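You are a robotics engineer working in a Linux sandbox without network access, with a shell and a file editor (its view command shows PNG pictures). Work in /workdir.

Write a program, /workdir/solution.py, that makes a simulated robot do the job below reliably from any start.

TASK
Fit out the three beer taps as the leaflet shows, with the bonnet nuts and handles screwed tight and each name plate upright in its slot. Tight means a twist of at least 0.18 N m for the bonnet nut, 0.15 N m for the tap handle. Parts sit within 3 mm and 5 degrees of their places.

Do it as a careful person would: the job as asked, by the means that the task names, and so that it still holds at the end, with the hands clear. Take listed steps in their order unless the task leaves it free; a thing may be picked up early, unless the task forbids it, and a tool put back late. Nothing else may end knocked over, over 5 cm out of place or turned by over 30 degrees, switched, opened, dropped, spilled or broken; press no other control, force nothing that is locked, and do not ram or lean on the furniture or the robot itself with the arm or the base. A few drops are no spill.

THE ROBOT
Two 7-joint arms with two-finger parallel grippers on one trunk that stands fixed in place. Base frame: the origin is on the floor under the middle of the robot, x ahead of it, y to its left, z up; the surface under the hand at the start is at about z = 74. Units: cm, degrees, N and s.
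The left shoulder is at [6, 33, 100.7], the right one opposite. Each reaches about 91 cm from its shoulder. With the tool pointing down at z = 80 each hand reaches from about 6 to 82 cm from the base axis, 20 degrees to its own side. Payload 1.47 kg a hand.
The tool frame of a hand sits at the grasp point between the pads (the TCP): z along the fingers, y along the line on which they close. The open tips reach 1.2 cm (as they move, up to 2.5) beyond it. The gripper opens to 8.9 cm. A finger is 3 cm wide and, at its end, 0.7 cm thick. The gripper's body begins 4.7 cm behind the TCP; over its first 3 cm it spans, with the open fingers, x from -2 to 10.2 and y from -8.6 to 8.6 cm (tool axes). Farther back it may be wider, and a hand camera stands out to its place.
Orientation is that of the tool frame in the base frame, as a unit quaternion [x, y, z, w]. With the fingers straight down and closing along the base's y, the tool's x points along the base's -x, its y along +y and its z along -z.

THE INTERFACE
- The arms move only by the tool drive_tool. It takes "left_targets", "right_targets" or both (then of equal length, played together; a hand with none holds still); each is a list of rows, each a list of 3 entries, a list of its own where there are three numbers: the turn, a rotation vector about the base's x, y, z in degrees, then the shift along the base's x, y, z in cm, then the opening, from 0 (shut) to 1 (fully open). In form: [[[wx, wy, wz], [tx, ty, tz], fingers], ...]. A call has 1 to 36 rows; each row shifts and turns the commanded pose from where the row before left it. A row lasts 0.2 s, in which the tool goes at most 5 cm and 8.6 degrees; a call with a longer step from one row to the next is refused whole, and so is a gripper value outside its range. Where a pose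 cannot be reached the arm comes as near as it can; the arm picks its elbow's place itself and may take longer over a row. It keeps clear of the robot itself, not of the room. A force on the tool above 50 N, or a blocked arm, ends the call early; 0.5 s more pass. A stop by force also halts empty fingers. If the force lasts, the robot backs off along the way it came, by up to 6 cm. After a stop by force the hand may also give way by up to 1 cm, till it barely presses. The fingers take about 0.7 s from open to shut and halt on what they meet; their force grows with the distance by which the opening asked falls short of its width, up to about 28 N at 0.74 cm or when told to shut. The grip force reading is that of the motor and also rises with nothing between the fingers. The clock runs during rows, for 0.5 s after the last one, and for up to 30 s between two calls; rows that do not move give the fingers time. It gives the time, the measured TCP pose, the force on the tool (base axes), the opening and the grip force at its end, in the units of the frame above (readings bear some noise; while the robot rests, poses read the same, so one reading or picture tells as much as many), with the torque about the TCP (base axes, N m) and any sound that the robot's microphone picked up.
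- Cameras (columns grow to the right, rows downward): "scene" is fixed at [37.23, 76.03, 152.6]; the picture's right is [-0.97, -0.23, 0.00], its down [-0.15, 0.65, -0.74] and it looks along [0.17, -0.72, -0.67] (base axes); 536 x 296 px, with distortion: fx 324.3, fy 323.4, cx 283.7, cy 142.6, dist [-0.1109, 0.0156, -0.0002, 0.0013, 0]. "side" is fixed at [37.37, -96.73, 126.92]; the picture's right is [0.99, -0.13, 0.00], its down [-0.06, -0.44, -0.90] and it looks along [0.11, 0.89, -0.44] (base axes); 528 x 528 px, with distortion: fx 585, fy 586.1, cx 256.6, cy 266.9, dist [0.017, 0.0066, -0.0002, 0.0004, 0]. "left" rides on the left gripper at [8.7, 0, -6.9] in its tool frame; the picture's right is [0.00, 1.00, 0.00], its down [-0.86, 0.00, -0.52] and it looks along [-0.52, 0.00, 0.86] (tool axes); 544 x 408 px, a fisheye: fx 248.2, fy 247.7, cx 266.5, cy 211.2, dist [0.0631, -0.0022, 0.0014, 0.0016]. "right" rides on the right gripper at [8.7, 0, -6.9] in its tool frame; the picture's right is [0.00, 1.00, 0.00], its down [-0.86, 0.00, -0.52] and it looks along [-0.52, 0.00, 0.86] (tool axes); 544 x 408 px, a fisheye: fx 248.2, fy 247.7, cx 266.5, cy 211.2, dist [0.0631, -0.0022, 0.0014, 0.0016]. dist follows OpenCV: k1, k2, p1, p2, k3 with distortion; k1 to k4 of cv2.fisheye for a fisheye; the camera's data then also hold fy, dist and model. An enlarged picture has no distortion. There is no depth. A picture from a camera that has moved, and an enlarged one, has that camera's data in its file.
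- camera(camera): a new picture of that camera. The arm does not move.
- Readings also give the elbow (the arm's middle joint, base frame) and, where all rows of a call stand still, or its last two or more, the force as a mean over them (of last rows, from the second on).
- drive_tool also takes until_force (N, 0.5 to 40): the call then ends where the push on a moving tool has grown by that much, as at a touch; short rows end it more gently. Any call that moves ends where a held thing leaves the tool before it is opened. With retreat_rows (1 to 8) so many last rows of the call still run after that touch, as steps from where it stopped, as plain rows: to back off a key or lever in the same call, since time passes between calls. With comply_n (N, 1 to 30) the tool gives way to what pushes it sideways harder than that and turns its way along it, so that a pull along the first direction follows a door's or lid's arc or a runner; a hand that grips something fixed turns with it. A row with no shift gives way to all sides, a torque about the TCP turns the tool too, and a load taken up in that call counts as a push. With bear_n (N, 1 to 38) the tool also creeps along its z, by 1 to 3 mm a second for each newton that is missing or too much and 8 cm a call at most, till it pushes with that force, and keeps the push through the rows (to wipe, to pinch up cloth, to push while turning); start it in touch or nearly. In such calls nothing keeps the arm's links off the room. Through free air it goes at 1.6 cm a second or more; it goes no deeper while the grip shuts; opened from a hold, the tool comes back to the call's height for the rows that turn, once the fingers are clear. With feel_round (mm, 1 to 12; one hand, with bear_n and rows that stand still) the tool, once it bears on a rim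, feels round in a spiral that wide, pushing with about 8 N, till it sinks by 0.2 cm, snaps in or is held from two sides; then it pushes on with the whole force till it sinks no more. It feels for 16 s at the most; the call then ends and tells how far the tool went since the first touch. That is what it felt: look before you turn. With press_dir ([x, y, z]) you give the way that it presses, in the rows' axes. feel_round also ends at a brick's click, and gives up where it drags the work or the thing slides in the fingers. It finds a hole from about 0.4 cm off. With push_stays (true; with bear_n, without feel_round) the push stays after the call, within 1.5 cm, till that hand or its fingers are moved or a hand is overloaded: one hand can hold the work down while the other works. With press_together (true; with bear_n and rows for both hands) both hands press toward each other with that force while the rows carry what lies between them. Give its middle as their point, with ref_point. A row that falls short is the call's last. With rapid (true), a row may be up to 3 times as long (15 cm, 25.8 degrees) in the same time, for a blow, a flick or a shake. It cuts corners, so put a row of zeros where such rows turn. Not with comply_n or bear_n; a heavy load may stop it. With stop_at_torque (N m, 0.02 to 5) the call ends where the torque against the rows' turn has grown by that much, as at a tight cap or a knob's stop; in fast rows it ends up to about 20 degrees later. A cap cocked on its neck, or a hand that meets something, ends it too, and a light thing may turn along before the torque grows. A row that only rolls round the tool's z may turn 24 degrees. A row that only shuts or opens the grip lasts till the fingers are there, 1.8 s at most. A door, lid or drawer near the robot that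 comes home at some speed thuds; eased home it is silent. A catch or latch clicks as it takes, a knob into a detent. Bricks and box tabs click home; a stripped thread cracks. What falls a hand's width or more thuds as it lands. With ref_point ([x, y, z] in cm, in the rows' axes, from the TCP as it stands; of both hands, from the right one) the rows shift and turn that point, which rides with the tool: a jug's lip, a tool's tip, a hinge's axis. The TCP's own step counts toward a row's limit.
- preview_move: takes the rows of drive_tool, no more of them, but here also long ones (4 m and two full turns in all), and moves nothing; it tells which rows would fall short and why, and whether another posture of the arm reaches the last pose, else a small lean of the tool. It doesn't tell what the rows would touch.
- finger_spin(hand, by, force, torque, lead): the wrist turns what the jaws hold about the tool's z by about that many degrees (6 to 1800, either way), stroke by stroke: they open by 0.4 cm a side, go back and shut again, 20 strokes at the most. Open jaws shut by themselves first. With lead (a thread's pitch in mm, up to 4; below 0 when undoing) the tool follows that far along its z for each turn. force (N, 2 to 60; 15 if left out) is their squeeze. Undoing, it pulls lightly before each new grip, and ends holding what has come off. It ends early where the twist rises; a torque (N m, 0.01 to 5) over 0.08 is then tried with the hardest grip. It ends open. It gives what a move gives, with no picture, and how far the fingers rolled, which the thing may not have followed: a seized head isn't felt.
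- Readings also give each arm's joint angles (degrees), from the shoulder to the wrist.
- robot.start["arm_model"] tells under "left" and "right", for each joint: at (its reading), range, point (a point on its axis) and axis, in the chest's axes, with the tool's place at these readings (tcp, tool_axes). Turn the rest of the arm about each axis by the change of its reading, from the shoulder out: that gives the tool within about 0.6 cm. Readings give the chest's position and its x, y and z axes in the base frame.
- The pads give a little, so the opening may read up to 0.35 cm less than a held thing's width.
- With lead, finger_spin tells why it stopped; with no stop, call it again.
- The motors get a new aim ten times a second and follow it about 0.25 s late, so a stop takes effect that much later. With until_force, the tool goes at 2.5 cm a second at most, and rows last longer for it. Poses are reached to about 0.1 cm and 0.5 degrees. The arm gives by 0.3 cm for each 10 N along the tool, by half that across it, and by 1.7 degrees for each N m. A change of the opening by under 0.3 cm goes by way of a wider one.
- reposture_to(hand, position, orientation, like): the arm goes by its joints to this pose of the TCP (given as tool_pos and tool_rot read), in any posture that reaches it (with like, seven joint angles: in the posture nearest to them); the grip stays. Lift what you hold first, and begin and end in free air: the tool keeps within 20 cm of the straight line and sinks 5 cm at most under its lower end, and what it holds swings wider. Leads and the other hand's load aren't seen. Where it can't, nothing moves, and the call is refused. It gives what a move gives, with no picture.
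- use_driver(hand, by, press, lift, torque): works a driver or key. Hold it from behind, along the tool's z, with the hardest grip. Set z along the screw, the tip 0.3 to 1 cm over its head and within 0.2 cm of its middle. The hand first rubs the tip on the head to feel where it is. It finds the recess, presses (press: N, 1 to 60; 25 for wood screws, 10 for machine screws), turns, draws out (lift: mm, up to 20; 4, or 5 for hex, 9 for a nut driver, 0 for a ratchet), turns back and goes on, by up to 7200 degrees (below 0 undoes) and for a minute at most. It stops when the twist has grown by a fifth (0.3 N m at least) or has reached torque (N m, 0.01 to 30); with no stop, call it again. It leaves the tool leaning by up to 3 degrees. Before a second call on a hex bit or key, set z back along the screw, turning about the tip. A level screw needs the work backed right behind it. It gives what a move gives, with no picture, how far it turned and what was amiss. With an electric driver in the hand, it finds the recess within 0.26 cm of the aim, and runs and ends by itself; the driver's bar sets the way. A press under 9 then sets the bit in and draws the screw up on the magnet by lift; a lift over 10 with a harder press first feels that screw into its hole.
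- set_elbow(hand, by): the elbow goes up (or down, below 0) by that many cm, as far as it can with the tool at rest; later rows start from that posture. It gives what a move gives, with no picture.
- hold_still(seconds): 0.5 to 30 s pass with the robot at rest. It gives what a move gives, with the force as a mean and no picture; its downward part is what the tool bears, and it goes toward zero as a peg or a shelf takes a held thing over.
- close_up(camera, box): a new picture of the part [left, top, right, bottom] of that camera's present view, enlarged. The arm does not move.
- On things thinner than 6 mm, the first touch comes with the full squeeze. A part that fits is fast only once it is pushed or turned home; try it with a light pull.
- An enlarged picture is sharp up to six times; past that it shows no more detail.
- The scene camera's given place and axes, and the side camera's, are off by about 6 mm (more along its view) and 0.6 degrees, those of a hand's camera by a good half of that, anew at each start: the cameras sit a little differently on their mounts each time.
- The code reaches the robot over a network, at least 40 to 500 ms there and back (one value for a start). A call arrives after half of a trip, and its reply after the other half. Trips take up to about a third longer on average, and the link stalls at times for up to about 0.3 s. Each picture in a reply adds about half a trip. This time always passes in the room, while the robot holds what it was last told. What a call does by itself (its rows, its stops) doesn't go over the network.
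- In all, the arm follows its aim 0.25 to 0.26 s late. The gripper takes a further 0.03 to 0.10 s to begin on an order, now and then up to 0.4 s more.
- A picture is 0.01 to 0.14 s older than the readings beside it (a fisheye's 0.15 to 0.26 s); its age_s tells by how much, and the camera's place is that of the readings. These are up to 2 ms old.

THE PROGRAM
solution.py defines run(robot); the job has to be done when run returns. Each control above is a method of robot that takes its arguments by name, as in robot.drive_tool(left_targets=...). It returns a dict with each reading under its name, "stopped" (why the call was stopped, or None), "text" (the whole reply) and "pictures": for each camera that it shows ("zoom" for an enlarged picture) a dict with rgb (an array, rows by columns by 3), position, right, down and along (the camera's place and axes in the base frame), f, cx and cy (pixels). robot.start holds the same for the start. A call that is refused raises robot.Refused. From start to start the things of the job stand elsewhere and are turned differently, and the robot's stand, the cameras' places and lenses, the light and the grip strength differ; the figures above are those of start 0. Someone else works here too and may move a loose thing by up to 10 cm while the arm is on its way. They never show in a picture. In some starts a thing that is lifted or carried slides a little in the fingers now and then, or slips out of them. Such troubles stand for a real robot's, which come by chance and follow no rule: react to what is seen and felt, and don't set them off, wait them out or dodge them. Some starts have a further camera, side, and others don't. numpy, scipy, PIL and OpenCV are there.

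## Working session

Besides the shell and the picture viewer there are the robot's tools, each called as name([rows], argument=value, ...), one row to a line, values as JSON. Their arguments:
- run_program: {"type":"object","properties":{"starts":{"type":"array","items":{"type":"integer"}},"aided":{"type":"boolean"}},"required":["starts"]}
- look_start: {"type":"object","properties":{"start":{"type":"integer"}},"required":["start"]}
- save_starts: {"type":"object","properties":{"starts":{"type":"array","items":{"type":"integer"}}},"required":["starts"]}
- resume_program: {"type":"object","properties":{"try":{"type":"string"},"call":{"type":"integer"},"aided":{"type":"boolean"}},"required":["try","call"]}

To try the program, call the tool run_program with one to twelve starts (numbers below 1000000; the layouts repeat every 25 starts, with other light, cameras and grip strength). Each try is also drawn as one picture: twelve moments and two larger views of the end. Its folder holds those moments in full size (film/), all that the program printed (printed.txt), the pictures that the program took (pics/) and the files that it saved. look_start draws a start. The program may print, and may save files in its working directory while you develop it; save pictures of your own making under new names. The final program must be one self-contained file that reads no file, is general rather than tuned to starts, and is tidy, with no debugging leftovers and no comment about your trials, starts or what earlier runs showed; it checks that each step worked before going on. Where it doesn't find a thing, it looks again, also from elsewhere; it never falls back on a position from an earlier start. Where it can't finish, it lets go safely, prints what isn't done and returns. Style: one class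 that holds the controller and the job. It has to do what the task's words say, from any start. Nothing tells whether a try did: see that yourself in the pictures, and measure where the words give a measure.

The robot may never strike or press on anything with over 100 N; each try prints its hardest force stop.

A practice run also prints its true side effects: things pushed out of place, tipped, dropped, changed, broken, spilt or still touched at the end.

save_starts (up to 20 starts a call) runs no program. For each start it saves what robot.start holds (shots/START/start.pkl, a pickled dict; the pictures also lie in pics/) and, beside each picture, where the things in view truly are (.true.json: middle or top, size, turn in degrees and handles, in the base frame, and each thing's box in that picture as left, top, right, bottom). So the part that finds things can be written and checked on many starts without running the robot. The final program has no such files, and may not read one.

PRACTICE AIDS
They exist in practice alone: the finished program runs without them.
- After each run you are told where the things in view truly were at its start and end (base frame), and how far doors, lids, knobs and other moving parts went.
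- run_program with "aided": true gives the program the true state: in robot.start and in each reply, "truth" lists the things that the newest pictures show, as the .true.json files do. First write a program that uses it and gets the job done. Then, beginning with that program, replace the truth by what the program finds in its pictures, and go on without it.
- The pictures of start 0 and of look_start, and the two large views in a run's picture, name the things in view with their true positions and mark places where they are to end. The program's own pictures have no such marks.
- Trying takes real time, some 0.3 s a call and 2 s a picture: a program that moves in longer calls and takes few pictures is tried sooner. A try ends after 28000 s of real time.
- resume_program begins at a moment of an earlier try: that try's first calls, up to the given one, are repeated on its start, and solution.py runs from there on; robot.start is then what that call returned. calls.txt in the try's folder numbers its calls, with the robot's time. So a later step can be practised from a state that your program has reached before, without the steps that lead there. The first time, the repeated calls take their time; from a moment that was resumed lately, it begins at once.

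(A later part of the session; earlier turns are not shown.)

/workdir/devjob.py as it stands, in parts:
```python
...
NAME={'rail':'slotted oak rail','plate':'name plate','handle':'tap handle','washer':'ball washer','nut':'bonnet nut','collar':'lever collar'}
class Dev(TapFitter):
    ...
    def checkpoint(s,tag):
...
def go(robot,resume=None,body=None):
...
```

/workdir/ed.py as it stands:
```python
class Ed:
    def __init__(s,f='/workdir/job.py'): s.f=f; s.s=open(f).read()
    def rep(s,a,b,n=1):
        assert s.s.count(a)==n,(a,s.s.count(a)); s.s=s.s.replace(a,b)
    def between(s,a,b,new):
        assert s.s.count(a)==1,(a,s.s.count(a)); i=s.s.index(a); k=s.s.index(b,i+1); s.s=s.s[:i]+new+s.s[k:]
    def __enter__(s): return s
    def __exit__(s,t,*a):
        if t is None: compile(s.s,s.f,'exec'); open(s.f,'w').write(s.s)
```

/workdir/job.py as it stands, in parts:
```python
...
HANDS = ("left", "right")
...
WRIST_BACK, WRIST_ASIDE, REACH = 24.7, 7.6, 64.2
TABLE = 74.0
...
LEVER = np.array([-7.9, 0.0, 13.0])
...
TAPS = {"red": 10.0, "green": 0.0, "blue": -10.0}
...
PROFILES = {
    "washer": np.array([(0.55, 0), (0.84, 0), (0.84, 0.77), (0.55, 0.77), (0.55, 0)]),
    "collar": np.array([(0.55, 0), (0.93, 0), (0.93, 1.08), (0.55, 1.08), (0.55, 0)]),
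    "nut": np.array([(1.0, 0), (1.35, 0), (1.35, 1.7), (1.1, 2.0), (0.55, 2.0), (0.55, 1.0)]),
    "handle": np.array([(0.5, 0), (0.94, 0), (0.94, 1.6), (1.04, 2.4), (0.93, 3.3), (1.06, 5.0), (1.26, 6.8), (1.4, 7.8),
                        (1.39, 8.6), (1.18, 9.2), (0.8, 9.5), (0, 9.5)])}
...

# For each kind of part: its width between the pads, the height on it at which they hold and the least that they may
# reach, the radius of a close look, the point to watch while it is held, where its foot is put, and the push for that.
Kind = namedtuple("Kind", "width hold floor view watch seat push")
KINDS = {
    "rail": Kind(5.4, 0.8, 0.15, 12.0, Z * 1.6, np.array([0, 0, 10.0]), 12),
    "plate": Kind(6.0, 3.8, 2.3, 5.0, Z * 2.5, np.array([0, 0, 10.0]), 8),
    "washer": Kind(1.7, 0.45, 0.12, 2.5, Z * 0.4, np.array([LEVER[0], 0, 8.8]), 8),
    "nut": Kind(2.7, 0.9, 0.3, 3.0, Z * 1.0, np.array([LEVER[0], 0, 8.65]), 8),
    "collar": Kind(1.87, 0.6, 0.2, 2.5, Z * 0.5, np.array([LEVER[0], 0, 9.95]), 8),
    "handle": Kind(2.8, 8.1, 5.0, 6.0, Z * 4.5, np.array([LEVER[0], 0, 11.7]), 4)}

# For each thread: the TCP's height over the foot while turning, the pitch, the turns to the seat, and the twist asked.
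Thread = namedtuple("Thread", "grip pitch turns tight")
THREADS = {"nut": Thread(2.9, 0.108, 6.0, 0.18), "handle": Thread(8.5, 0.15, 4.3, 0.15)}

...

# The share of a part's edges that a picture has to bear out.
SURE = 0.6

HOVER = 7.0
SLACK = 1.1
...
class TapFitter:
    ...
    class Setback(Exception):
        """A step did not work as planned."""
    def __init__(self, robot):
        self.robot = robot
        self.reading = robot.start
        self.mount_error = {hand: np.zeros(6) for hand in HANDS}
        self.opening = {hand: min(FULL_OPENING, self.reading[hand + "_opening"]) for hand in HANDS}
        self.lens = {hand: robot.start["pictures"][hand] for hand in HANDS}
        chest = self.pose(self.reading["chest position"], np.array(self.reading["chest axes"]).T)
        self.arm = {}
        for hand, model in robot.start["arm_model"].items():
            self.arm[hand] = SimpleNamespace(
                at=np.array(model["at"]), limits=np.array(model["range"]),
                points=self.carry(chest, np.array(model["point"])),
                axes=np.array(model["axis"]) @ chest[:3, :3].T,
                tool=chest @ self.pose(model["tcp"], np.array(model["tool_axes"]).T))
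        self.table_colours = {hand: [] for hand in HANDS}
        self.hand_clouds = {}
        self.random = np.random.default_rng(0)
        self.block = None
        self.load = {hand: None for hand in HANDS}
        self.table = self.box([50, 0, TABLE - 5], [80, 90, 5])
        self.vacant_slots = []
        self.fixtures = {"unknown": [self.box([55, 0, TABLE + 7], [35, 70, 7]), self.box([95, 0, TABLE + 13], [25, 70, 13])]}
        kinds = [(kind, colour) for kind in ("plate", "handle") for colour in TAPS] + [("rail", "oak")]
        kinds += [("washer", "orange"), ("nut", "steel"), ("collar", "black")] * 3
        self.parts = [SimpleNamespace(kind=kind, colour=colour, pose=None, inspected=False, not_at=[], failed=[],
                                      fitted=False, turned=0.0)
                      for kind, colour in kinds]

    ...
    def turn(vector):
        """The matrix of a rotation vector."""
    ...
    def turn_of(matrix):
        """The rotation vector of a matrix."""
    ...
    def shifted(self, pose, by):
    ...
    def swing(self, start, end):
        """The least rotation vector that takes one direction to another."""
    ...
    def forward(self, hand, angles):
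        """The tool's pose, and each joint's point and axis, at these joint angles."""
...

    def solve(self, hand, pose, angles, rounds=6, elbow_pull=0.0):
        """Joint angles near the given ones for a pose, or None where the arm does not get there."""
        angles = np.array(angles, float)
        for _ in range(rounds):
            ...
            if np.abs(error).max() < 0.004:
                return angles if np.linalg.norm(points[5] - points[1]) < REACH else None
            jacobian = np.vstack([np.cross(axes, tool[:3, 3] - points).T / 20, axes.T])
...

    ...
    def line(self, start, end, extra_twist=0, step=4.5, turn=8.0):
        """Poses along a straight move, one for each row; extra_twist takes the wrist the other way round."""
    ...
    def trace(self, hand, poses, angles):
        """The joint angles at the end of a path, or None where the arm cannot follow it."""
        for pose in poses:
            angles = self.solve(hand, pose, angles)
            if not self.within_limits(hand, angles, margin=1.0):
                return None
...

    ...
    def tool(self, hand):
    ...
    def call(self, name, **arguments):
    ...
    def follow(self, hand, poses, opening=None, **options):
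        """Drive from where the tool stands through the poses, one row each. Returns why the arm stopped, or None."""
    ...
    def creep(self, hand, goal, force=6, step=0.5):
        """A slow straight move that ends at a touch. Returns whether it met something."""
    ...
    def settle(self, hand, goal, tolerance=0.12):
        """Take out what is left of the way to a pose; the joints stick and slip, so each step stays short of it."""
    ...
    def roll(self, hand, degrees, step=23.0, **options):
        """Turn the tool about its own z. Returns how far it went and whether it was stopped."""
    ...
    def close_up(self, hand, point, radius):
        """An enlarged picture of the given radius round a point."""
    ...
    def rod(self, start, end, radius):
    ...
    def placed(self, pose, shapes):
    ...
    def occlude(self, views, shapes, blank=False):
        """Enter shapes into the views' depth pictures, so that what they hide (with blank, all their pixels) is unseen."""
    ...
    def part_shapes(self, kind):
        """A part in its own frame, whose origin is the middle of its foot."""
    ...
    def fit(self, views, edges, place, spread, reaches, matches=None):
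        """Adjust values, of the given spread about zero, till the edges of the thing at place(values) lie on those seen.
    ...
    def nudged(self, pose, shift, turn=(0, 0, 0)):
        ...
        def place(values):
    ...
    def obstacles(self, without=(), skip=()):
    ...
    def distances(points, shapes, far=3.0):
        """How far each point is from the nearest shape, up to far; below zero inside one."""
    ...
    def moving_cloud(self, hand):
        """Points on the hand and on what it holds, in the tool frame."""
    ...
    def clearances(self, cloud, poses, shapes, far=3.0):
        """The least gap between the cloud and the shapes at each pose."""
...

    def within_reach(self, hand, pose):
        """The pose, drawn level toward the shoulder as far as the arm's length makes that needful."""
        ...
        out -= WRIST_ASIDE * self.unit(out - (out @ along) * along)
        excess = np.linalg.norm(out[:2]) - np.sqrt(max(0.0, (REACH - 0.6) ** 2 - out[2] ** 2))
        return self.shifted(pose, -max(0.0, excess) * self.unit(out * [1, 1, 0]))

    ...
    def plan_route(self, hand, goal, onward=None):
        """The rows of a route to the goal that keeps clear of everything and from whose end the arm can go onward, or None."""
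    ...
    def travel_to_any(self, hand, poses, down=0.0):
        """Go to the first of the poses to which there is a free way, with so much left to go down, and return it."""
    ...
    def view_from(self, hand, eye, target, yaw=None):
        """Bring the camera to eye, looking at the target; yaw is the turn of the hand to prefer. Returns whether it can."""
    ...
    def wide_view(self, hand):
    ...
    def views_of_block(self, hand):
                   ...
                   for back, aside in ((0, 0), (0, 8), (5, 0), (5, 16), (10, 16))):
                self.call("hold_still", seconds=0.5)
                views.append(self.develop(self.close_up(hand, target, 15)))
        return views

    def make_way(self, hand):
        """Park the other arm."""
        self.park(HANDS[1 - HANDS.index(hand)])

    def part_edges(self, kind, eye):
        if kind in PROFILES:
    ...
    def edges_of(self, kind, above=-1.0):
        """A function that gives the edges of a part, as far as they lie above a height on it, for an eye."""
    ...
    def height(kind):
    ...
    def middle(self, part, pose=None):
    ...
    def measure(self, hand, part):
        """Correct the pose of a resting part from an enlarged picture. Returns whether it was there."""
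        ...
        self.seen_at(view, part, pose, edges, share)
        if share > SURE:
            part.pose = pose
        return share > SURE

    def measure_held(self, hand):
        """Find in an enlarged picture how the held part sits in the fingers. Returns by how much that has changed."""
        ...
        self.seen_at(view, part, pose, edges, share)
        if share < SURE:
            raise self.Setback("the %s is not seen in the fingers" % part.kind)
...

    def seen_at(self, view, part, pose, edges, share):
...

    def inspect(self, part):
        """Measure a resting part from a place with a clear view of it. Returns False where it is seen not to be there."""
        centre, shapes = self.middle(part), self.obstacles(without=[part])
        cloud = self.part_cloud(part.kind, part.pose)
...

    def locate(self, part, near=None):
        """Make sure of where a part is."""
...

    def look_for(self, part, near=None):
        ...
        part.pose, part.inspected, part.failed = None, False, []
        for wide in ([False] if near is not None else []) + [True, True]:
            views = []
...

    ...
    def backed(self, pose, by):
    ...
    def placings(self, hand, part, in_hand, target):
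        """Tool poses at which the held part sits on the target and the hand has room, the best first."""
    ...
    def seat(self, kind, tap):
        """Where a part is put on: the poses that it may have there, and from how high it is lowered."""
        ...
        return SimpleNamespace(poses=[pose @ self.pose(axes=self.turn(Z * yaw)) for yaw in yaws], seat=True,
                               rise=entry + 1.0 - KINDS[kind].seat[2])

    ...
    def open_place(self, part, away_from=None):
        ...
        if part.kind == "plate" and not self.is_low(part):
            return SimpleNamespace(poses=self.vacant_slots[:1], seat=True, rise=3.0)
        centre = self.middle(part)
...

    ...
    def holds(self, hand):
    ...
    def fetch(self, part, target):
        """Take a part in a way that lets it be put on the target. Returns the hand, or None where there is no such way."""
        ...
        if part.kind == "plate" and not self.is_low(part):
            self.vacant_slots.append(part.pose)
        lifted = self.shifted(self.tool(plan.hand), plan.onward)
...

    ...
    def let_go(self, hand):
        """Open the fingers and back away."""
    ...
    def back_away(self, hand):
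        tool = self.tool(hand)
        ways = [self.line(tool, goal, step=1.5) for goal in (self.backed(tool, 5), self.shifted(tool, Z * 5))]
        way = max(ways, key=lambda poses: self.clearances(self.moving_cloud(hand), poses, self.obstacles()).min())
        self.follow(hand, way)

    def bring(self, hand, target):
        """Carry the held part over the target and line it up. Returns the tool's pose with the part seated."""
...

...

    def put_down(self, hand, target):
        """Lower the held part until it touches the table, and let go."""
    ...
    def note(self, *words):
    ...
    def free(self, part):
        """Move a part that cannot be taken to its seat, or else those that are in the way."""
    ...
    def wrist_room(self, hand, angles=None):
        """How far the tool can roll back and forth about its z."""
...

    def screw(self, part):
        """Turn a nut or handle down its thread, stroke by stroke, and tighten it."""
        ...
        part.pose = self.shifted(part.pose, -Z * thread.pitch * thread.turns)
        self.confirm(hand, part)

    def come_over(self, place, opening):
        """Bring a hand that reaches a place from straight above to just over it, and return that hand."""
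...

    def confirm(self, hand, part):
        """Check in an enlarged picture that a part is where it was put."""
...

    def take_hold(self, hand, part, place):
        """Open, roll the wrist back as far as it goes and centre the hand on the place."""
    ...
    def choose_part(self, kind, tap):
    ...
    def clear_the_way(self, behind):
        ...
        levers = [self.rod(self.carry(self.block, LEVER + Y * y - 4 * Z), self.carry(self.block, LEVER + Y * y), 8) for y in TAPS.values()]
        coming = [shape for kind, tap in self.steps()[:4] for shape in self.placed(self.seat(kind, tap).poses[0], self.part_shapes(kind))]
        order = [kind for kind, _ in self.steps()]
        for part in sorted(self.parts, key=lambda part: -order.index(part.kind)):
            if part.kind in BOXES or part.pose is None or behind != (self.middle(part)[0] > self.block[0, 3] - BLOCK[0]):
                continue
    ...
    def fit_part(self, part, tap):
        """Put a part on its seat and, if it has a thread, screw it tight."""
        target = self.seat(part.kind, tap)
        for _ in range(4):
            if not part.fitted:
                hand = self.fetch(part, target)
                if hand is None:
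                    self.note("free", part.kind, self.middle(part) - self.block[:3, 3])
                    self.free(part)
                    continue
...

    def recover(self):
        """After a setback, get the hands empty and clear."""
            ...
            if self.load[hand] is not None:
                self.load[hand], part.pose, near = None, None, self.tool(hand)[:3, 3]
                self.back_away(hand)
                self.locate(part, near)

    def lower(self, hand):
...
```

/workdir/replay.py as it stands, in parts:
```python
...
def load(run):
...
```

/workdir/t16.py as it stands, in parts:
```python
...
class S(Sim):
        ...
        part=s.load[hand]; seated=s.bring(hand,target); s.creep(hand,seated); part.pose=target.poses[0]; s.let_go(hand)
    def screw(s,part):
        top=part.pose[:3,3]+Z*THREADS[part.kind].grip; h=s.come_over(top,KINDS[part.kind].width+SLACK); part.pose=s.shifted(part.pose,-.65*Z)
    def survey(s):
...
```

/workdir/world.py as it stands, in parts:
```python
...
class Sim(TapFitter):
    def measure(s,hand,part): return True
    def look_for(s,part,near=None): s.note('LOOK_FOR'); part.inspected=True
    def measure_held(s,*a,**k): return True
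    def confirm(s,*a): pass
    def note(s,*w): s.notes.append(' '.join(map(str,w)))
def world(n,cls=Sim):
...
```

```bash
cd /workdir && cat > e.py <<'EOF'
from ed import Ed
with Ed() as e:
    e.rep('''# The share of a part's edges that a picture has to bear out.
SURE = 0.6

''','')
    e.between('''# For each kind of part: its width''','''# For each thread''','''# For each kind of part: its width between the pads, the height on it at which they hold and the least that they may
# reach, the radius of a close look, the point to watch while it is held, the share of its edges that a picture has to
# bear out, where its foot is put, and the push for that.
Kind = namedtuple("Kind", "width hold floor view watch sure seat push")
KINDS = {
    "rail": Kind(5.4, 0.8, 0.15, 12.0, Z * 1.6, 0.65, np.array([0, 0, 10.0]), 12),
    "plate": Kind(6.0, 3.8, 2.3, 5.0, Z * 2.5, 0.55, np.array([0, 0, 10.0]), 8),
    "washer": Kind(1.7, 0.45, 0.12, 2.5, Z * 0.4, 0.55, np.array([LEVER[0], 0, 8.8]), 8),
    "nut": Kind(2.7, 0.9, 0.3, 3.0, Z * 1.0, 0.5, np.array([LEVER[0], 0, 8.65]), 8),
    "collar": Kind(1.87, 0.6, 0.2, 2.5, Z * 0.5, 0.55, np.array([LEVER[0], 0, 9.95]), 8),
    "handle": Kind(2.8, 8.1, 5.0, 6.0, Z * 4.5, 0.68, np.array([LEVER[0], 0, 11.7]), 4)}

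''')
    e.rep('if share < SURE:','if share < KINDS[part.kind].sure:')
    e.rep('''        if share > SURE:
            part.pose = pose
        return share > SURE''','''        if share < KINDS[part.kind].sure:
            return False
        part.pose = pose
        return True''')
    # stretch
    e.rep('def solve(self, hand, pose, angles, rounds=6, elbow_pull=0.0):','def solve(self, hand, pose, angles, rounds=6, elbow_pull=0.0, reach=REACH):')
    e.rep('np.linalg.norm(points[5] - points[1]) < REACH else None','np.linalg.norm(points[5] - points[1]) < reach else None')
    e.rep('''        for pose in poses:
            angles = self.solve(hand, pose, angles)
''','''        points = self.forward(hand, angles)[1]
        for pose in poses:
            angles = self.solve(hand, pose, angles, reach=max(REACH, np.linalg.norm(points[5] - points[1]) + 0.1))
''')
    e.rep('''        ways = [self.line(tool, goal, step=1.5) for goal in (self.backed(tool, 5), self.shifted(tool, Z * 5))]
        way = max(ways, key=lambda poses: self.clearances(self.moving_cloud(hand), poses, self.obstacles()).min())
        self.follow(hand, way)''','''        ways = [[self.within_reach(hand, pose, spare=0) for pose in self.line(tool, goal, step=1.3)]
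                for goal in (self.backed(tool, 5), self.shifted(tool, Z * 5))]
        self.follow(hand, max(ways, key=lambda poses: self.clearances(self.moving_cloud(hand), poses, self.obstacles()).min()))''')
    e.rep('def within_reach(self, hand, pose):','def within_reach(self, hand, pose, spare=0.6):')
    e.rep('(REACH - 0.6) ** 2','(REACH - spare) ** 2')
    # viewing
    e.rep('''    def inspect(self, part):
        """Measure a resting part from a place with a clear view of it. Returns False where it is seen not to be there."""
''','''    def face(self, part):
        """Bring a camera to a place with a clear view of a resting part. Returns its hand, or None."""
''')
    e.rep('''                self.call("hold_still", seconds=0.5)
                return self.measure(hand, part)
        return True
''','''                self.call("hold_still", seconds=0.5)
                return hand
        return None

    def inspect(self, part):
        """Measure a resting part from close by. Returns False where it is seen not to be there."""
        hand = self.face(part)
        return hand is None or self.measure(hand, part)
''')
    e.between('''    def bring(self, hand, target):''','''    def put_down(''','''    def bring(self, hand, target, aside=0 * Z):
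        """Carry the held part over the target and line it up. Returns the tool's pose with the part seated."""
        part = self.load[hand]
        for _ in range(3):
            poses = (self.shifted(pose, Z * target.rise) for pose in self.placings(hand, part, part.in_hand, target))
            above = self.travel_to_any(hand, poses, down=target.rise) @ part.in_hand
            if not self.holds(hand):
                raise self.Setback("the %s slipped out" % part.kind)
            if self.measure_held(hand) < 0.35:
                break
        pose = self.tool(hand) @ part.in_hand
        if part.kind in PROFILES:
            above[:3, :3] = self.turn(self.swing(pose[:3, 2], above[:3, 2])) @ pose[:3, :3]
        above = above @ np.linalg.inv(part.in_hand)
        self.settle(hand, self.shifted(above, aside))
        return self.shifted(above, -Z * target.rise)

    def put_on(self, hand, target):
        """Lower the held part onto its seat, feeling for the way in, and let go once it is home."""
        part, kind = self.load[hand], KINDS[self.load[hand].kind]
        for attempt in range(4):
            aside = self.turn(Z * 120 * attempt) @ X * 0.18 * (attempt > 0)
            seated = self.bring(hand, target, aside)
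            self.creep(hand, self.shifted(seated, aside - 0.7 * Z), force=4, step=0.3)
            if self.holds(hand) and self.tool(hand)[2, 3] > seated[2, 3] + 0.25:
                self.follow(hand, [self.tool(hand)] * 4, bear_n=kind.push, feel_round=3, press_dir=[0, 0, -1])
            if not self.holds(hand):
                raise self.Setback("the %s slipped out" % part.kind)
            miss = self.tool(hand)[:3, 3] - seated[:3, 3]
            self.note("put", part.kind, miss)
            if np.linalg.norm(miss[:2]) < 0.6 and -0.5 < miss[2] < 0.3:
                part.pose = target.poses[0]
                self.let_go(hand)
                return
            self.creep(hand, self.shifted(self.tool(hand), Z * (target.rise - miss[2])), force=15)
        raise self.Setback("the %s did not go home" % part.kind)

''')
    e.rep('rise=entry + 1.0 - KINDS','rise=entry + 1.5 - KINDS')
    e.between('''    def confirm(self, hand, part):''','''    def take_hold(''','''    def sits(self, hand, part):
        """Whether an enlarged picture shows a part where it is taken to be."""
        view = self.close_up(hand, self.middle(part), KINDS[part.kind].view)
        self.occlude([view], self.obstacles(without=[part], skip=("leaflet", "boards")))
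        edges = self.edges_of(part.kind, 1.7 if part.kind == "plate" else -1)
        pose, share = self.fit([view], edges, lambda values: self.nudged(part.pose, values[:3], values[3:]),
                               [0.1, 0.1, 0.3, 1, 1, 0.3], (0.3, 0.2, 0.12, 0.08))
        self.seen_at(view, part, pose, edges, share)
        return share > KINDS[part.kind].sure and np.linalg.norm(pose[:3, 3] - part.pose[:3, 3]) < 0.45

    def confirm(self, part, hand=None):
        """Check that a part is on its seat: with the hand that is there, and in doubt from a better place."""
        part.fitted = hand is not None and self.sits(hand, part)
        if not part.fitted:
            hand = self.face(part)
            part.fitted = hand is None or self.sits(hand, part)
        if not part.fitted:
            self.lose(part, self.middle(part))
            raise self.Setback("the %s is not on its seat" % part.kind)

    @staticmethod
    def lose(part, near):
        """Forget where a part is, but for the place round which to look for it."""
        part.pose, part.near, part.inspected, part.failed, part.turned = None, near, False, [], 0.0

''')
    e.rep('''        self.confirm(hand, part)

    def come_over''','''        self.confirm(part, hand)

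    def come_over''')
    e.rep('''                self.confirm(hand, part)
                part.fitted = True
''','''                self.confirm(part, hand)
''')
    e.rep('''fitted=False, turned=0.0)''','''fitted=False, turned=0.0, near=None)''')
    e.between('''    def locate(self, part, near=None):''','''        for wide in ([False]''','''    def locate(self, part):
        """Make sure of where a part is."""
        for _ in range(4):
            if part.pose is not None:
                if part.inspected or self.inspect(part):
                    part.inspected = True
                    return
                self.lose(part, self.middle(part))
                part.not_at.append(self.rod(part.near - 2 * Z, part.near + 2 * Z, 0.2))
            self.look_for(part)
        raise self.Setback("a %s is not to be found" % part.kind)

    def look_for(self, part):
        """Find a part that is not where it was: first round that place, then all over the table."""
        near = part.near
''')
    e.rep('''                self.load[hand], part.pose, near = None, None, self.tool(hand)[:3, 3]
                self.back_away(hand)
                self.locate(part, near)
''','''                self.load[hand] = None
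                self.lose(part, self.tool(hand)[:3, 3])
                self.back_away(hand)
''')
    # rack slots
    e.rep('self.vacant_slots = []','self.slots = []')
    e.rep('self.vacant_slots.append(part.pose)','self.slots.append(part.pose)')
    e.rep('''            return SimpleNamespace(poses=self.vacant_slots[:1], seat=True, rise=3.0)''',
'''            others = self.obstacles(without=[part], skip=tuple(self.fixtures))
            vacant = [slot for slot in self.slots if self.distances(self.middle(part, slot)[None], others)[0] > 1]
            return SimpleNamespace(poses=vacant[:1], seat=True, rise=3.0)''')
    e.rep('''self.placed(self.seat(kind, tap).poses[0], self.part_shapes(kind))]
''','''self.placed(self.seat(kind, tap).poses[0], self.part_shapes(kind))]
        for shape in coming:
            shape.half = shape.half + 0.7
''')
    e.rep('''        target = self.seat(part.kind, tap)
        for _ in range(4):
            if not part.fitted:
''','''        target = self.seat(part.kind, tap)
        if part.pose is None and part.near is not None and np.linalg.norm((part.near - target.poses[0][:3, 3])[:2]) < 3.5:
            part.pose, part.near = target.poses[0], part.near + 4 * X
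            self.confirm(part)
        for _ in range(4):
            if not part.fitted:
''')
EOF
python e.py; grep -n "near" job.py | sed -n 1,40p
```

```text
122:                                      fitted=False, turned=0.0, near=None)
180:        """Joint angles near the given ones for a pose, or None where the arm does not get there."""
754:            near = self.search([view], self.block_edges, self.around(rough, 1.8, 0.2, np.arange(-5, 5.1)), 0.2)
755:            near, _ = self.fit([view], self.block_edges, lambda values: self.nudged(near, values[:3], values[3:]),
757:            matches.append(self.match(view, near, self.block_edges, 0.1))
772:        """How far each point is from the nearest shape, up to far; below zero inside one."""
773:        nearest = np.full(len(points), far)
775:            return nearest
780:            return nearest
785:            near = low[(np.abs(y - middle[1]) < span[1]) & (np.abs(x - middle[0]) < span[0]) & (z < middle[2] + span[2])]
786:            local = np.abs((points[near] - middle) @ shape.pose[:3, :3])
791:            nearest[near] = np.minimum(nearest[near], gap)
792:        return nearest
1030:            near = self.search([view], edges, poses, 0.15 if turns else 0.08)
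1031:            results.append(self.fit([view], edges, lambda values: self.nudged(near, values[:3], values[3:]), spread, (0.2, 0.12, 0.08)))
1051:        def refined(near):
1053:            return self.fit([view], edges, lambda values: slid(near, values[:3], values[3:]), spread, (0.2, 0.12, 0.08))
1061:                near = self.search([view], edges, [self.shifted(turned, shift) for shift in shifts], 0.13)
1062:                pose, share = max((pose, share), refined(near), key=lambda result: result[1])
1108:                part.not_at.append(self.rod(part.near - 2 * Z, part.near + 2 * Z, 0.2))
1114:        near = part.near
1115:        for wide in ([False] if near is not None else []) + [True, True]:
1123:                area = np.maximum(near[:2] - 24, self.table_area()[0]), np.minimum(near[:2] + 24, self.table_area()[1])
1124:                hand = HANDS[int(near[1] < 0)]
1125:                ground = np.array([*near[:2], TABLE])
1680:    def lose(part, near):
1682:        part.pose, part.near, part.inspected, part.failed, part.turned = None, near, False, [], 0.0
1723:        if part.pose is None and part.near is not None and np.linalg.norm((part.near - target.poses[0][:3, 3])[:2]) < 3.5:
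1724:            part.pose, part.near = target.poses[0], part.near + 4 * X
```

```bash
cd /workdir && grep -hE "stroke|spin " runs/024_start*/log.txt | grep -v '^   #' | awk '{ if($3=="stroke"){s=s" "$4($5=="True"?"*":"")} else {print s, "|", $(NF-1), $NF; s=""} }' | sort | awk '{printf "%s ;  ", $0; if(NR%2==0) print ""}' | head -40; grep -A14 "fit_part nut green" runs/024_start1/log.txt | tail -1 >/dev/null; awk '/fit_part nut green/,/fit_part nut blue/' runs/024_start1/log.txt | tail -22 | cut -c1-200
```

```text
 299 598 897 1197 1496 1795 2040 | 162.0 3 ;   303 604 905 1205 1506 1806 2040 | 138.0 3 ;  
 305 607 910 1212 1514 1815 2040 | 138.0 3 ;   305 608 911 1214 1518 1821 2041 | 162.0 3 ;  
 307 609 910 1211 1429 | 42.0 2 ;   307 615 921 1227 1428 | 31.0 2 ;  
 310 615 922 1227 1428 | 32.0 2 ;   311 613 916 1219 1521 1824 2040 | 163.0 3 ;  
 311 616 921 1225 1428 | 31.0 2 ;   312 618 924 1230 1428 | 0.0 0 ;  
 313 614 914 1213 1512 1812 2041 | 144.0 3 ;   313 614 914 1214 1513 1813 2040 | 360.0 4 ;  
 314 615 915 1214 1514 1815 2040 | 360.0 4 ;   314 616 917 1218 1519 1820 2040 | 137.0 3 ;  
 314 616 917 1219 1521 1822 2040 | 138.0 3 ;   314 617 920 1224 1527 1829 2040 | 137.0 3 ;  
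 314 620 926 1231 1538 1844 2040 | 216.0 3 ;   315 619 922 1225 1527 1828 2040 | 162.0 3 ;  
 316 618 918 1218 1518 1819 2041 | 137.0 3 ;   316 622 928 1233 1428 | 21.0 2 ;  
 316 627 937 1248 1428 | 42.0 2 ;   317 616 917 1216 1516 1816 2040 | 254.0 7 ;  
 317 624 929 1234 1428 | 99.0 3 ;   318 619 919 1219 1519 1819 2040 | 138.0 3 ;  
 318 623 928 1233 1428 | 41.0 2 ;   318 624 930 1236 1542 1848 2040 | 162.0 3 ;  
 318 624 931 1237 1542 1847 2040 | 162.0 3 ;   318 625 932 1240 1428 | 314.0 4 ;  
 318 628 937 1246 1556 1864 2041 | 188.0 3 ;   319 621 922 1224 1524 1826 2040 | 162.0 3 ;  
 319 622 924 1227 1528 1831 2040 | 163.0 3 ;   319 629 935 1243 1428 | 41.0 2 ;  
 319 632 946 1259 1428 | 21.0 2 ;   320 622 924 1227 1529 1832 2040 | 138.0 4 ;  
 320 626 931 1236 1428 | 41.0 2 ;   320 632 944 1257 1429 | 42.0 2 ;  
 320 639 957 1276 1429 | 41.0 2 ;   321 623 925 1228 1529 1831 2040 | 137.0 3 ;  
 321 630 939 1247 1428 | 41.0 2 ;   321 630 940 1250 1428 | 70.0 3 ;  
 321 632 944 1254 1565 1875 2040 | 187.0 4 ;   321 643 965 1286 1428 | 42.0 2 ;  
 322 639 955 1271 1428 | 64.0 3 ;   322 642 962 1280 1428 | 31.0 2 ;  
 323 628 934 1239 1429 | 42.0 2 ;   323 639 955 1271 1428 | 41.0 2 ;  
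 | 0.0 0 ;   | 0.0 0 ;  
 | 0.0 0 ;   | 0.0 0 ;  
 | 0.0 0 ;   | 0.0 0 ;  
 | 0.0 0 ;   | 0.0 0 ;  
 | 0.0 0 ;   | 0.0 0 ;  
 | 0.0 0 ;   | 0.0 0 ;  
 | 0.0 0 ;   | 0.0 0 ;  
 | 11.0 2 ;   | 301.0 6 ;  
   #250 t575.7 cpu0.0 drive_ r rows1 {} rel[-7.94  0.03 11.09] z[ 0.01 -0.   -1.  ] op2.62 F[-1.4, -0.7, 3.8] M[-0.03, 0.03, -0.01] j[ -26   32   53  108  -32   55 -141]  []
   #251 t579.4 cpu0.0 drive_ r rows14 {'stop_at_torque': 0.12} rel[-7.91 -0.01 10.96] z[ 0.01 -0.01 -1.  ] op2.62 F[1.9, -0.9, -0.6] M[0.0, -0.01, -0.02] j[ 19  21   2 110  -2  49 142]  []
#251 t579.4 stroke 1521 False
   #252 t580.6 cpu0.0 drive_ r rows1 {} rel[-7.98  0.11 10.94] z[ 0.01 -0.01 -1.  ] op3.82 F[-1.2, -0.7, 0.7] M[0.02, 0.04, 0.0] j[ 19  21   2 110  -2  49 141]  []
   #253 t584.2 cpu0.0 drive_ r rows14 {} rel[-7.99  0.07 10.95] z[ 0.01 -0.01 -1.  ] op3.82 F[-0.1, 0.0, -0.2] M[-0.03, 0.04, 0.0] j[ -25   32   52  109  -32   54 -141]  []
   #254 t585.1 cpu0.0 drive_ r rows1 {'until_force': 6} rel[-7.93  0.08 10.96] z[-0. -0. -1.] op3.82 F[-0.4, 0.2, -0.1] M[0.01, 0.03, 0.0] j[ -25   32   52  108  -31   56 -142]  []
   #255 t586.6 cpu0.0 drive_ r rows1 {} rel[-7.92  0.03 10.98] z[-0. -0. -1.] op2.62 F[1.0, -2.0, -0.3] M[-0.04, -0.03, -0.03] j[ -25   32   52  108  -31   56 -142]  []
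   #256 t590.1 cpu0.0 drive_ r rows14 {'stop_at_torque': 0.12} rel[-7.88 -0.04 10.87] z[-0. -0. -1.] op2.62 F[0.5, 0.4, 0.9] M[0.0, -0.04, -0.02] j[ 19  22   1 109   0  50 140]  []
#256 t590.1 stroke 1824 False
   #257 t591.3 cpu0.0 drive_ r rows1 {} rel[-7.86  0.07 10.85] z[-0. -0. -1.] op3.8 F[0.1, -0.1, 0.4] M[-0.01, 0.04, 0.02] j[ 19  22   1 109  -1  50 141]  []
   #258 t594.8 cpu0.0 drive_ r rows14 {} rel[-7.91  0.06 10.94] z[-0. -0. -1.] op3.8 F[0.3, 0.6, 0.5] M[-0.01, 0.01, 0.05] j[ -25   32   52  108  -31   55 -141]  []
   #259 t595.8 cpu0.0 drive_ r rows1 {} rel[-7.9   0.   10.93] z[ 0. -0. -1.] op2.63 F[1.8, -0.5, 3.5] M[0.01, 0.02, -0.04] j[ -25   32   52  108  -31   55 -141]  []
   #260 t598.5 cpu0.0 drive_ r rows10 {'stop_at_torque': 0.12} rel[-7.84  0.   10.84] z[ 0.   -0.01 -1.  ] op2.63 F[2.5, -0.7, 2.4] M[0.02, -0.03, -0.04] j[  7  22  15 109  -8  49  60]  []
#260 t598.5 stroke 2040 False
   #261 t599.6 cpu0.0 drive_ r rows1 {} rel[-7.95  0.   10.7 ] z[ 0.   -0.01 -1.  ] op3.81 F[-0.5, 1.1, 0.0] M[0.02, 0.02, -0.01] j[  7  22  15 110  -8  49  60]  []
   #262 t602.6 cpu0.0 drive_ r rows10 {} rel[-7.9   0.01 10.7 ] z[ 0. -0. -1.] op3.81 F[0.1, -0.4, -0.6] M[0.04, 0.03, 0.0] j[ -25   32   52  108  -31   55 -146]  []
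   #263 t603.5 cpu0.0 drive_ r rows1 {'until_force': 6} rel[-7.95  0.   10.95] z[ 0. -0. -1.] op3.81 F[-0.2, 1.3, 0.8] M[0.0, -0.01, 0.01] j[ -25   32   52  108  -31   55 -146]  []
   #264 t619.3 cpu0.0 finger r rows0 {'by': 360, 'force': 15, 'torque': 0.28, 'lead': 1.08} rel[-7.88 -0.07 10.92] z[ 0.  0. -1.] op4.08 F[-0.1, 0.6, -0.5] M[0.0, -0.02, 0.01] j[ -6  24  29 109 -15  5
#264 t619.3 spin the twist at the wrist rose to the torque asked for 163.0 3
   #265 t620.9 cpu0.0 drive_ r rows4 {} rel[-7.93  0.   16.04] z[ 0. -0. -1.] op4.08 F[-0.4, 0.4, 0.3] M[0.02, 0.01, 0.0] j[ -7  20  30 106 -12  57 -44]  []
#266 t620.9 seen nut  0.87 moved [ 0.11 -0.08 -0.03] [-0.17  0.16 -0.  ] true [-0.06  0.06  0.03]
#266 t620.9 ===== fit_part nut blue
```

```bash
cd /workdir && cat > e.py <<'EOF'
from ed import Ed
with Ed() as e:
    e.rep('''            self.lose(part, self.middle(part))
            raise self.Setback("the %s is not on its seat" % part.kind)
''','''            self.lose(part, self.middle(part))
''')
    e.rep('Thread(8.5, 0.15, 4.3, 0.15)','Thread(8.5, 0.155, 4.1, 0.15)')
    e.rep('Thread(2.9, 0.108, 6.0, 0.18)','Thread(2.9, 0.108, 6.1, 0.18)')
    e.between('''    def screw(self, part):''','''    def come_over(''','''    def screw(self, part, entry):
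        """Turn a nut or handle down its thread from the pose of entry, stroke by stroke, and tighten it."""
        kind, thread = KINDS[part.kind], THREADS[part.kind]
        top, stop = entry[:3, 3] + Z * thread.grip, 360 * thread.turns - 100
        hand = self.come_over(top, kind.width + SLACK)
        seated = False
        for _ in range(12):
            self.take_hold(hand, part, top - Z * thread.pitch * min(part.turned / 360, thread.turns))
            if seated or part.turned > stop - 80:
                break
            self.follow(hand, [self.shifted(self.tool(hand), -0.15 * Z)], kind.width - 0.4)
            went, seated = self.roll(hand, min(self.wrist_room(hand)[1], stop - part.turned), stop_at_torque=0.12)
            part.turned += went
            self.note("stroke", round(part.turned), seated)
        tight = False
        for _ in range(3):
            if not tight:
                reply = self.call("finger_spin", hand=hand, by=360, force=15, torque=thread.tight + 0.1, lead=10 * thread.pitch)
                self.note("spin", reply["stopped"], reply["fingers rolled"], reply["strokes"])
                self.opening[hand] = max(reply[hand + "_opening"], kind.width + SLACK)
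                tight = "torque asked" in (reply["stopped"] or "")
        self.tested(hand, part)
        self.back_away(hand)
        part.pose = self.shifted(entry, -Z * thread.pitch * thread.turns * (1.0 if tight else 0.5))
        self.confirm(part, hand)
        if not tight:
            raise self.Setback("the %s does not get tight" % part.kind)

    def tested(self, hand, part):
        pass

''')
    e.between('''        if part.pose is None and part.near is not None and np.linalg''','''    def recover(self)''','''        if part.pose is None and part.near is not None and np.linalg.norm((part.near - target.poses[0][:3, 3])[:2]) < 3.5:
            part.pose = target.poses[0]
            self.confirm(part)
        for _ in range(4):
            if not part.fitted:
                hand = self.fetch(part, target)
                if hand is None:
                    self.note("free", part.kind, self.middle(part) - self.block[:3, 3])
                    self.free(part)
                    continue
                self.put_on(hand, target)
                self.confirm(part, hand)
            if part.fitted and part.kind in THREADS:
                self.screw(part, target.poses[0])
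            if part.fitted:
                return
        raise self.Setback("the %s could not be brought to its seat" % part.kind)

''')
with Ed('/workdir/world.py') as e:
    e.rep("def confirm(s,*a): pass","def confirm(s,part,hand=None): part.fitted=True")
    e.rep("def look_for(s,part,near=None)","def look_for(s,part)")
    e.rep("def measure_held(s,*a,**k): return True","def measure_held(s,*a,**k): return 0")
with Ed('/workdir/t16.py') as e:
    e.rep("def screw(s,part):","def screw(s,part,entry):")
EOF
python e.py
cat > solution.py <<'EOF'
import sys; sys.path.insert(0,'/workdir')
from devjob import *
def body(j):
    j.cap=700; j.limit=2400; j.drops=[]
    rng=np.random.default_rng(int(abs(j.robot.start['left_tool_pos'][0]*100)))
    j.survey(); j.attempt(j.clear_the_way,True,tries=1)
    def drop(part,tap):
        target=j.seat(part.kind,tap)
        hand=j.fetch(part,target)
        if hand is None: return
        for pose in itertools.islice(j.placings(hand,part,part.in_hand,target),5):
            rows=j.plan_route(hand,j.shifted(pose,Z*target.rise))
            if rows: break
        else: rows=[j.tool(hand)]*3
        k=max(0,int(len(rows)*rng.uniform(.3,1.05))-2)
        first=max(0,k-20)
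        if first: j.follow(hand,rows[:first])
        seq=[j.tool(hand)]+rows[first:k+4]+[rows[min(k+3,len(rows)-1)]]*2
        T=[[j.turn_of(b[:3,:3]@a[:3,:3].T).tolist(),(b-a)[:3,3].tolist(),0.0 if i<k-first else float((part.width+1.5)/8.88)] for i,(a,b) in enumerate(zip(seq,seq[1:]))]
        j.call('drive_tool',**{hand+'_targets':T}); j.opening[hand]=part.width+1.5; j.load[hand]=None
        near=j.tool(hand)[:3,3]; known=[j.middle(p) for p in j.parts if p is not part and p.pose is not None and p.kind==part.kind]
        j.lose(part,near); j.back_away(hand); j.checkpoint('drop '+part.kind)
        n0=j.n; T=[]; ground=np.array([*near[:2],TABLE])
        hand=HANDS[int(near[1]<0)]
        def mine():
            for t in j.truth:
                if t['name']==NAME[part.kind] and all(np.linalg.norm(t['centre']-c)>1.2 for c in known): T.append(t)
        for o in ([-12, 9, 32], [-12, -9, 32], [4, -9, 36], [4, 9, 36]):
            if j.view_from(hand,ground+o,ground+np.multiply(o,[.3,.3,0])): j.wide_view(hand); mine()
        j.note('DROP',part.kind,part.colour,'from',near-j.block[:3,3],T[-1:],len(T))
        if T:
            t=T[-1]; c=np.array(t['centre']); h=j.height(part.kind)
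            ax=j.turn(Z*t['yaw'])@j.turn(Y*t.get('tilt',0))
            part.pose=j.pose(c-ax[:,2]*h/2,ax) if part.kind!='rail' else j.pose(c-Z*.8,j.turn(Z*(t['yaw']-90)))
            hand=j.face(part)
            if hand: j.close_up(hand,c,KINDS[part.kind].view)
            if part.kind in('handle','plate'): j.fixtures.setdefault('dropped',[]).append(j.rod(c-Z*2,c+Z*2,5))
        j.drops.append(dict(n0=n0,n1=j.n,kind=part.kind,colour=part.colour,near=near,truth=T[-1:] ,index=[i for i,p in enumerate(j.parts) if p is part][0]))
        pickle.dump(j.drops,open('drops.pkl','wb'))
    rail=j.choose_part('rail',None)
    if rng.random()<.4: j.attempt(drop,rail,None,tries=1)
    else:
        j.attempt(j.fit_part,rail,None)
    for tap in TAPS: j.attempt(drop,j.choose_part('plate',tap),tap,tries=1)
    for kind in('nut','collar','washer','handle'):
        for part,tap in zip([p for p in j.parts if p.kind==kind],TAPS):
            if part.pose is not None: j.attempt(drop,part,tap,tries=1)
def run(robot): go(robot,body=body)
EOF
(timeout 500 python t16.py 24 11 > o1.txt & timeout 500 python t16.py 10 > o2.txt; wait; cat o1.txt o2.txt)
```

```text
24 62s sim 484 free handle [-12.15  -4.4    4.7 ] | down handle [-26.   0.] | R | R
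11 47s sim 435 free handle [-10.25   4.     4.7 ] | down handle [-26.   0.] | R | R | R
10 168s sim 710 free handle [ 2.75 18.7   4.7 ] | down handle [-26.   6.] | free rail [-6.65  5.9   0.8 ] | drag False -> [-6.7  5.9] | withdraw False -> [-6.7  5.9] | blockers [('collar', ([-19.,  16.,   0.]))] | R | down collar [-26.  15.] | free rail [-6.65  5.9   0.8 ] | drag False -> [-6.7  5.9] | withdraw False -> [-6.7  5.9] | blockers [('nut', ([-17.,  -2.,   1.]))] | down nut [-26. -30.] | free rail [-6.65  5.9   0.8 ] | drag False -> [-6.7  5.9] | withdraw True -> [-18.7   1.8] | free handle [-6.75 29.8   2.1 ] | down handle [-23.  30.] | R
```

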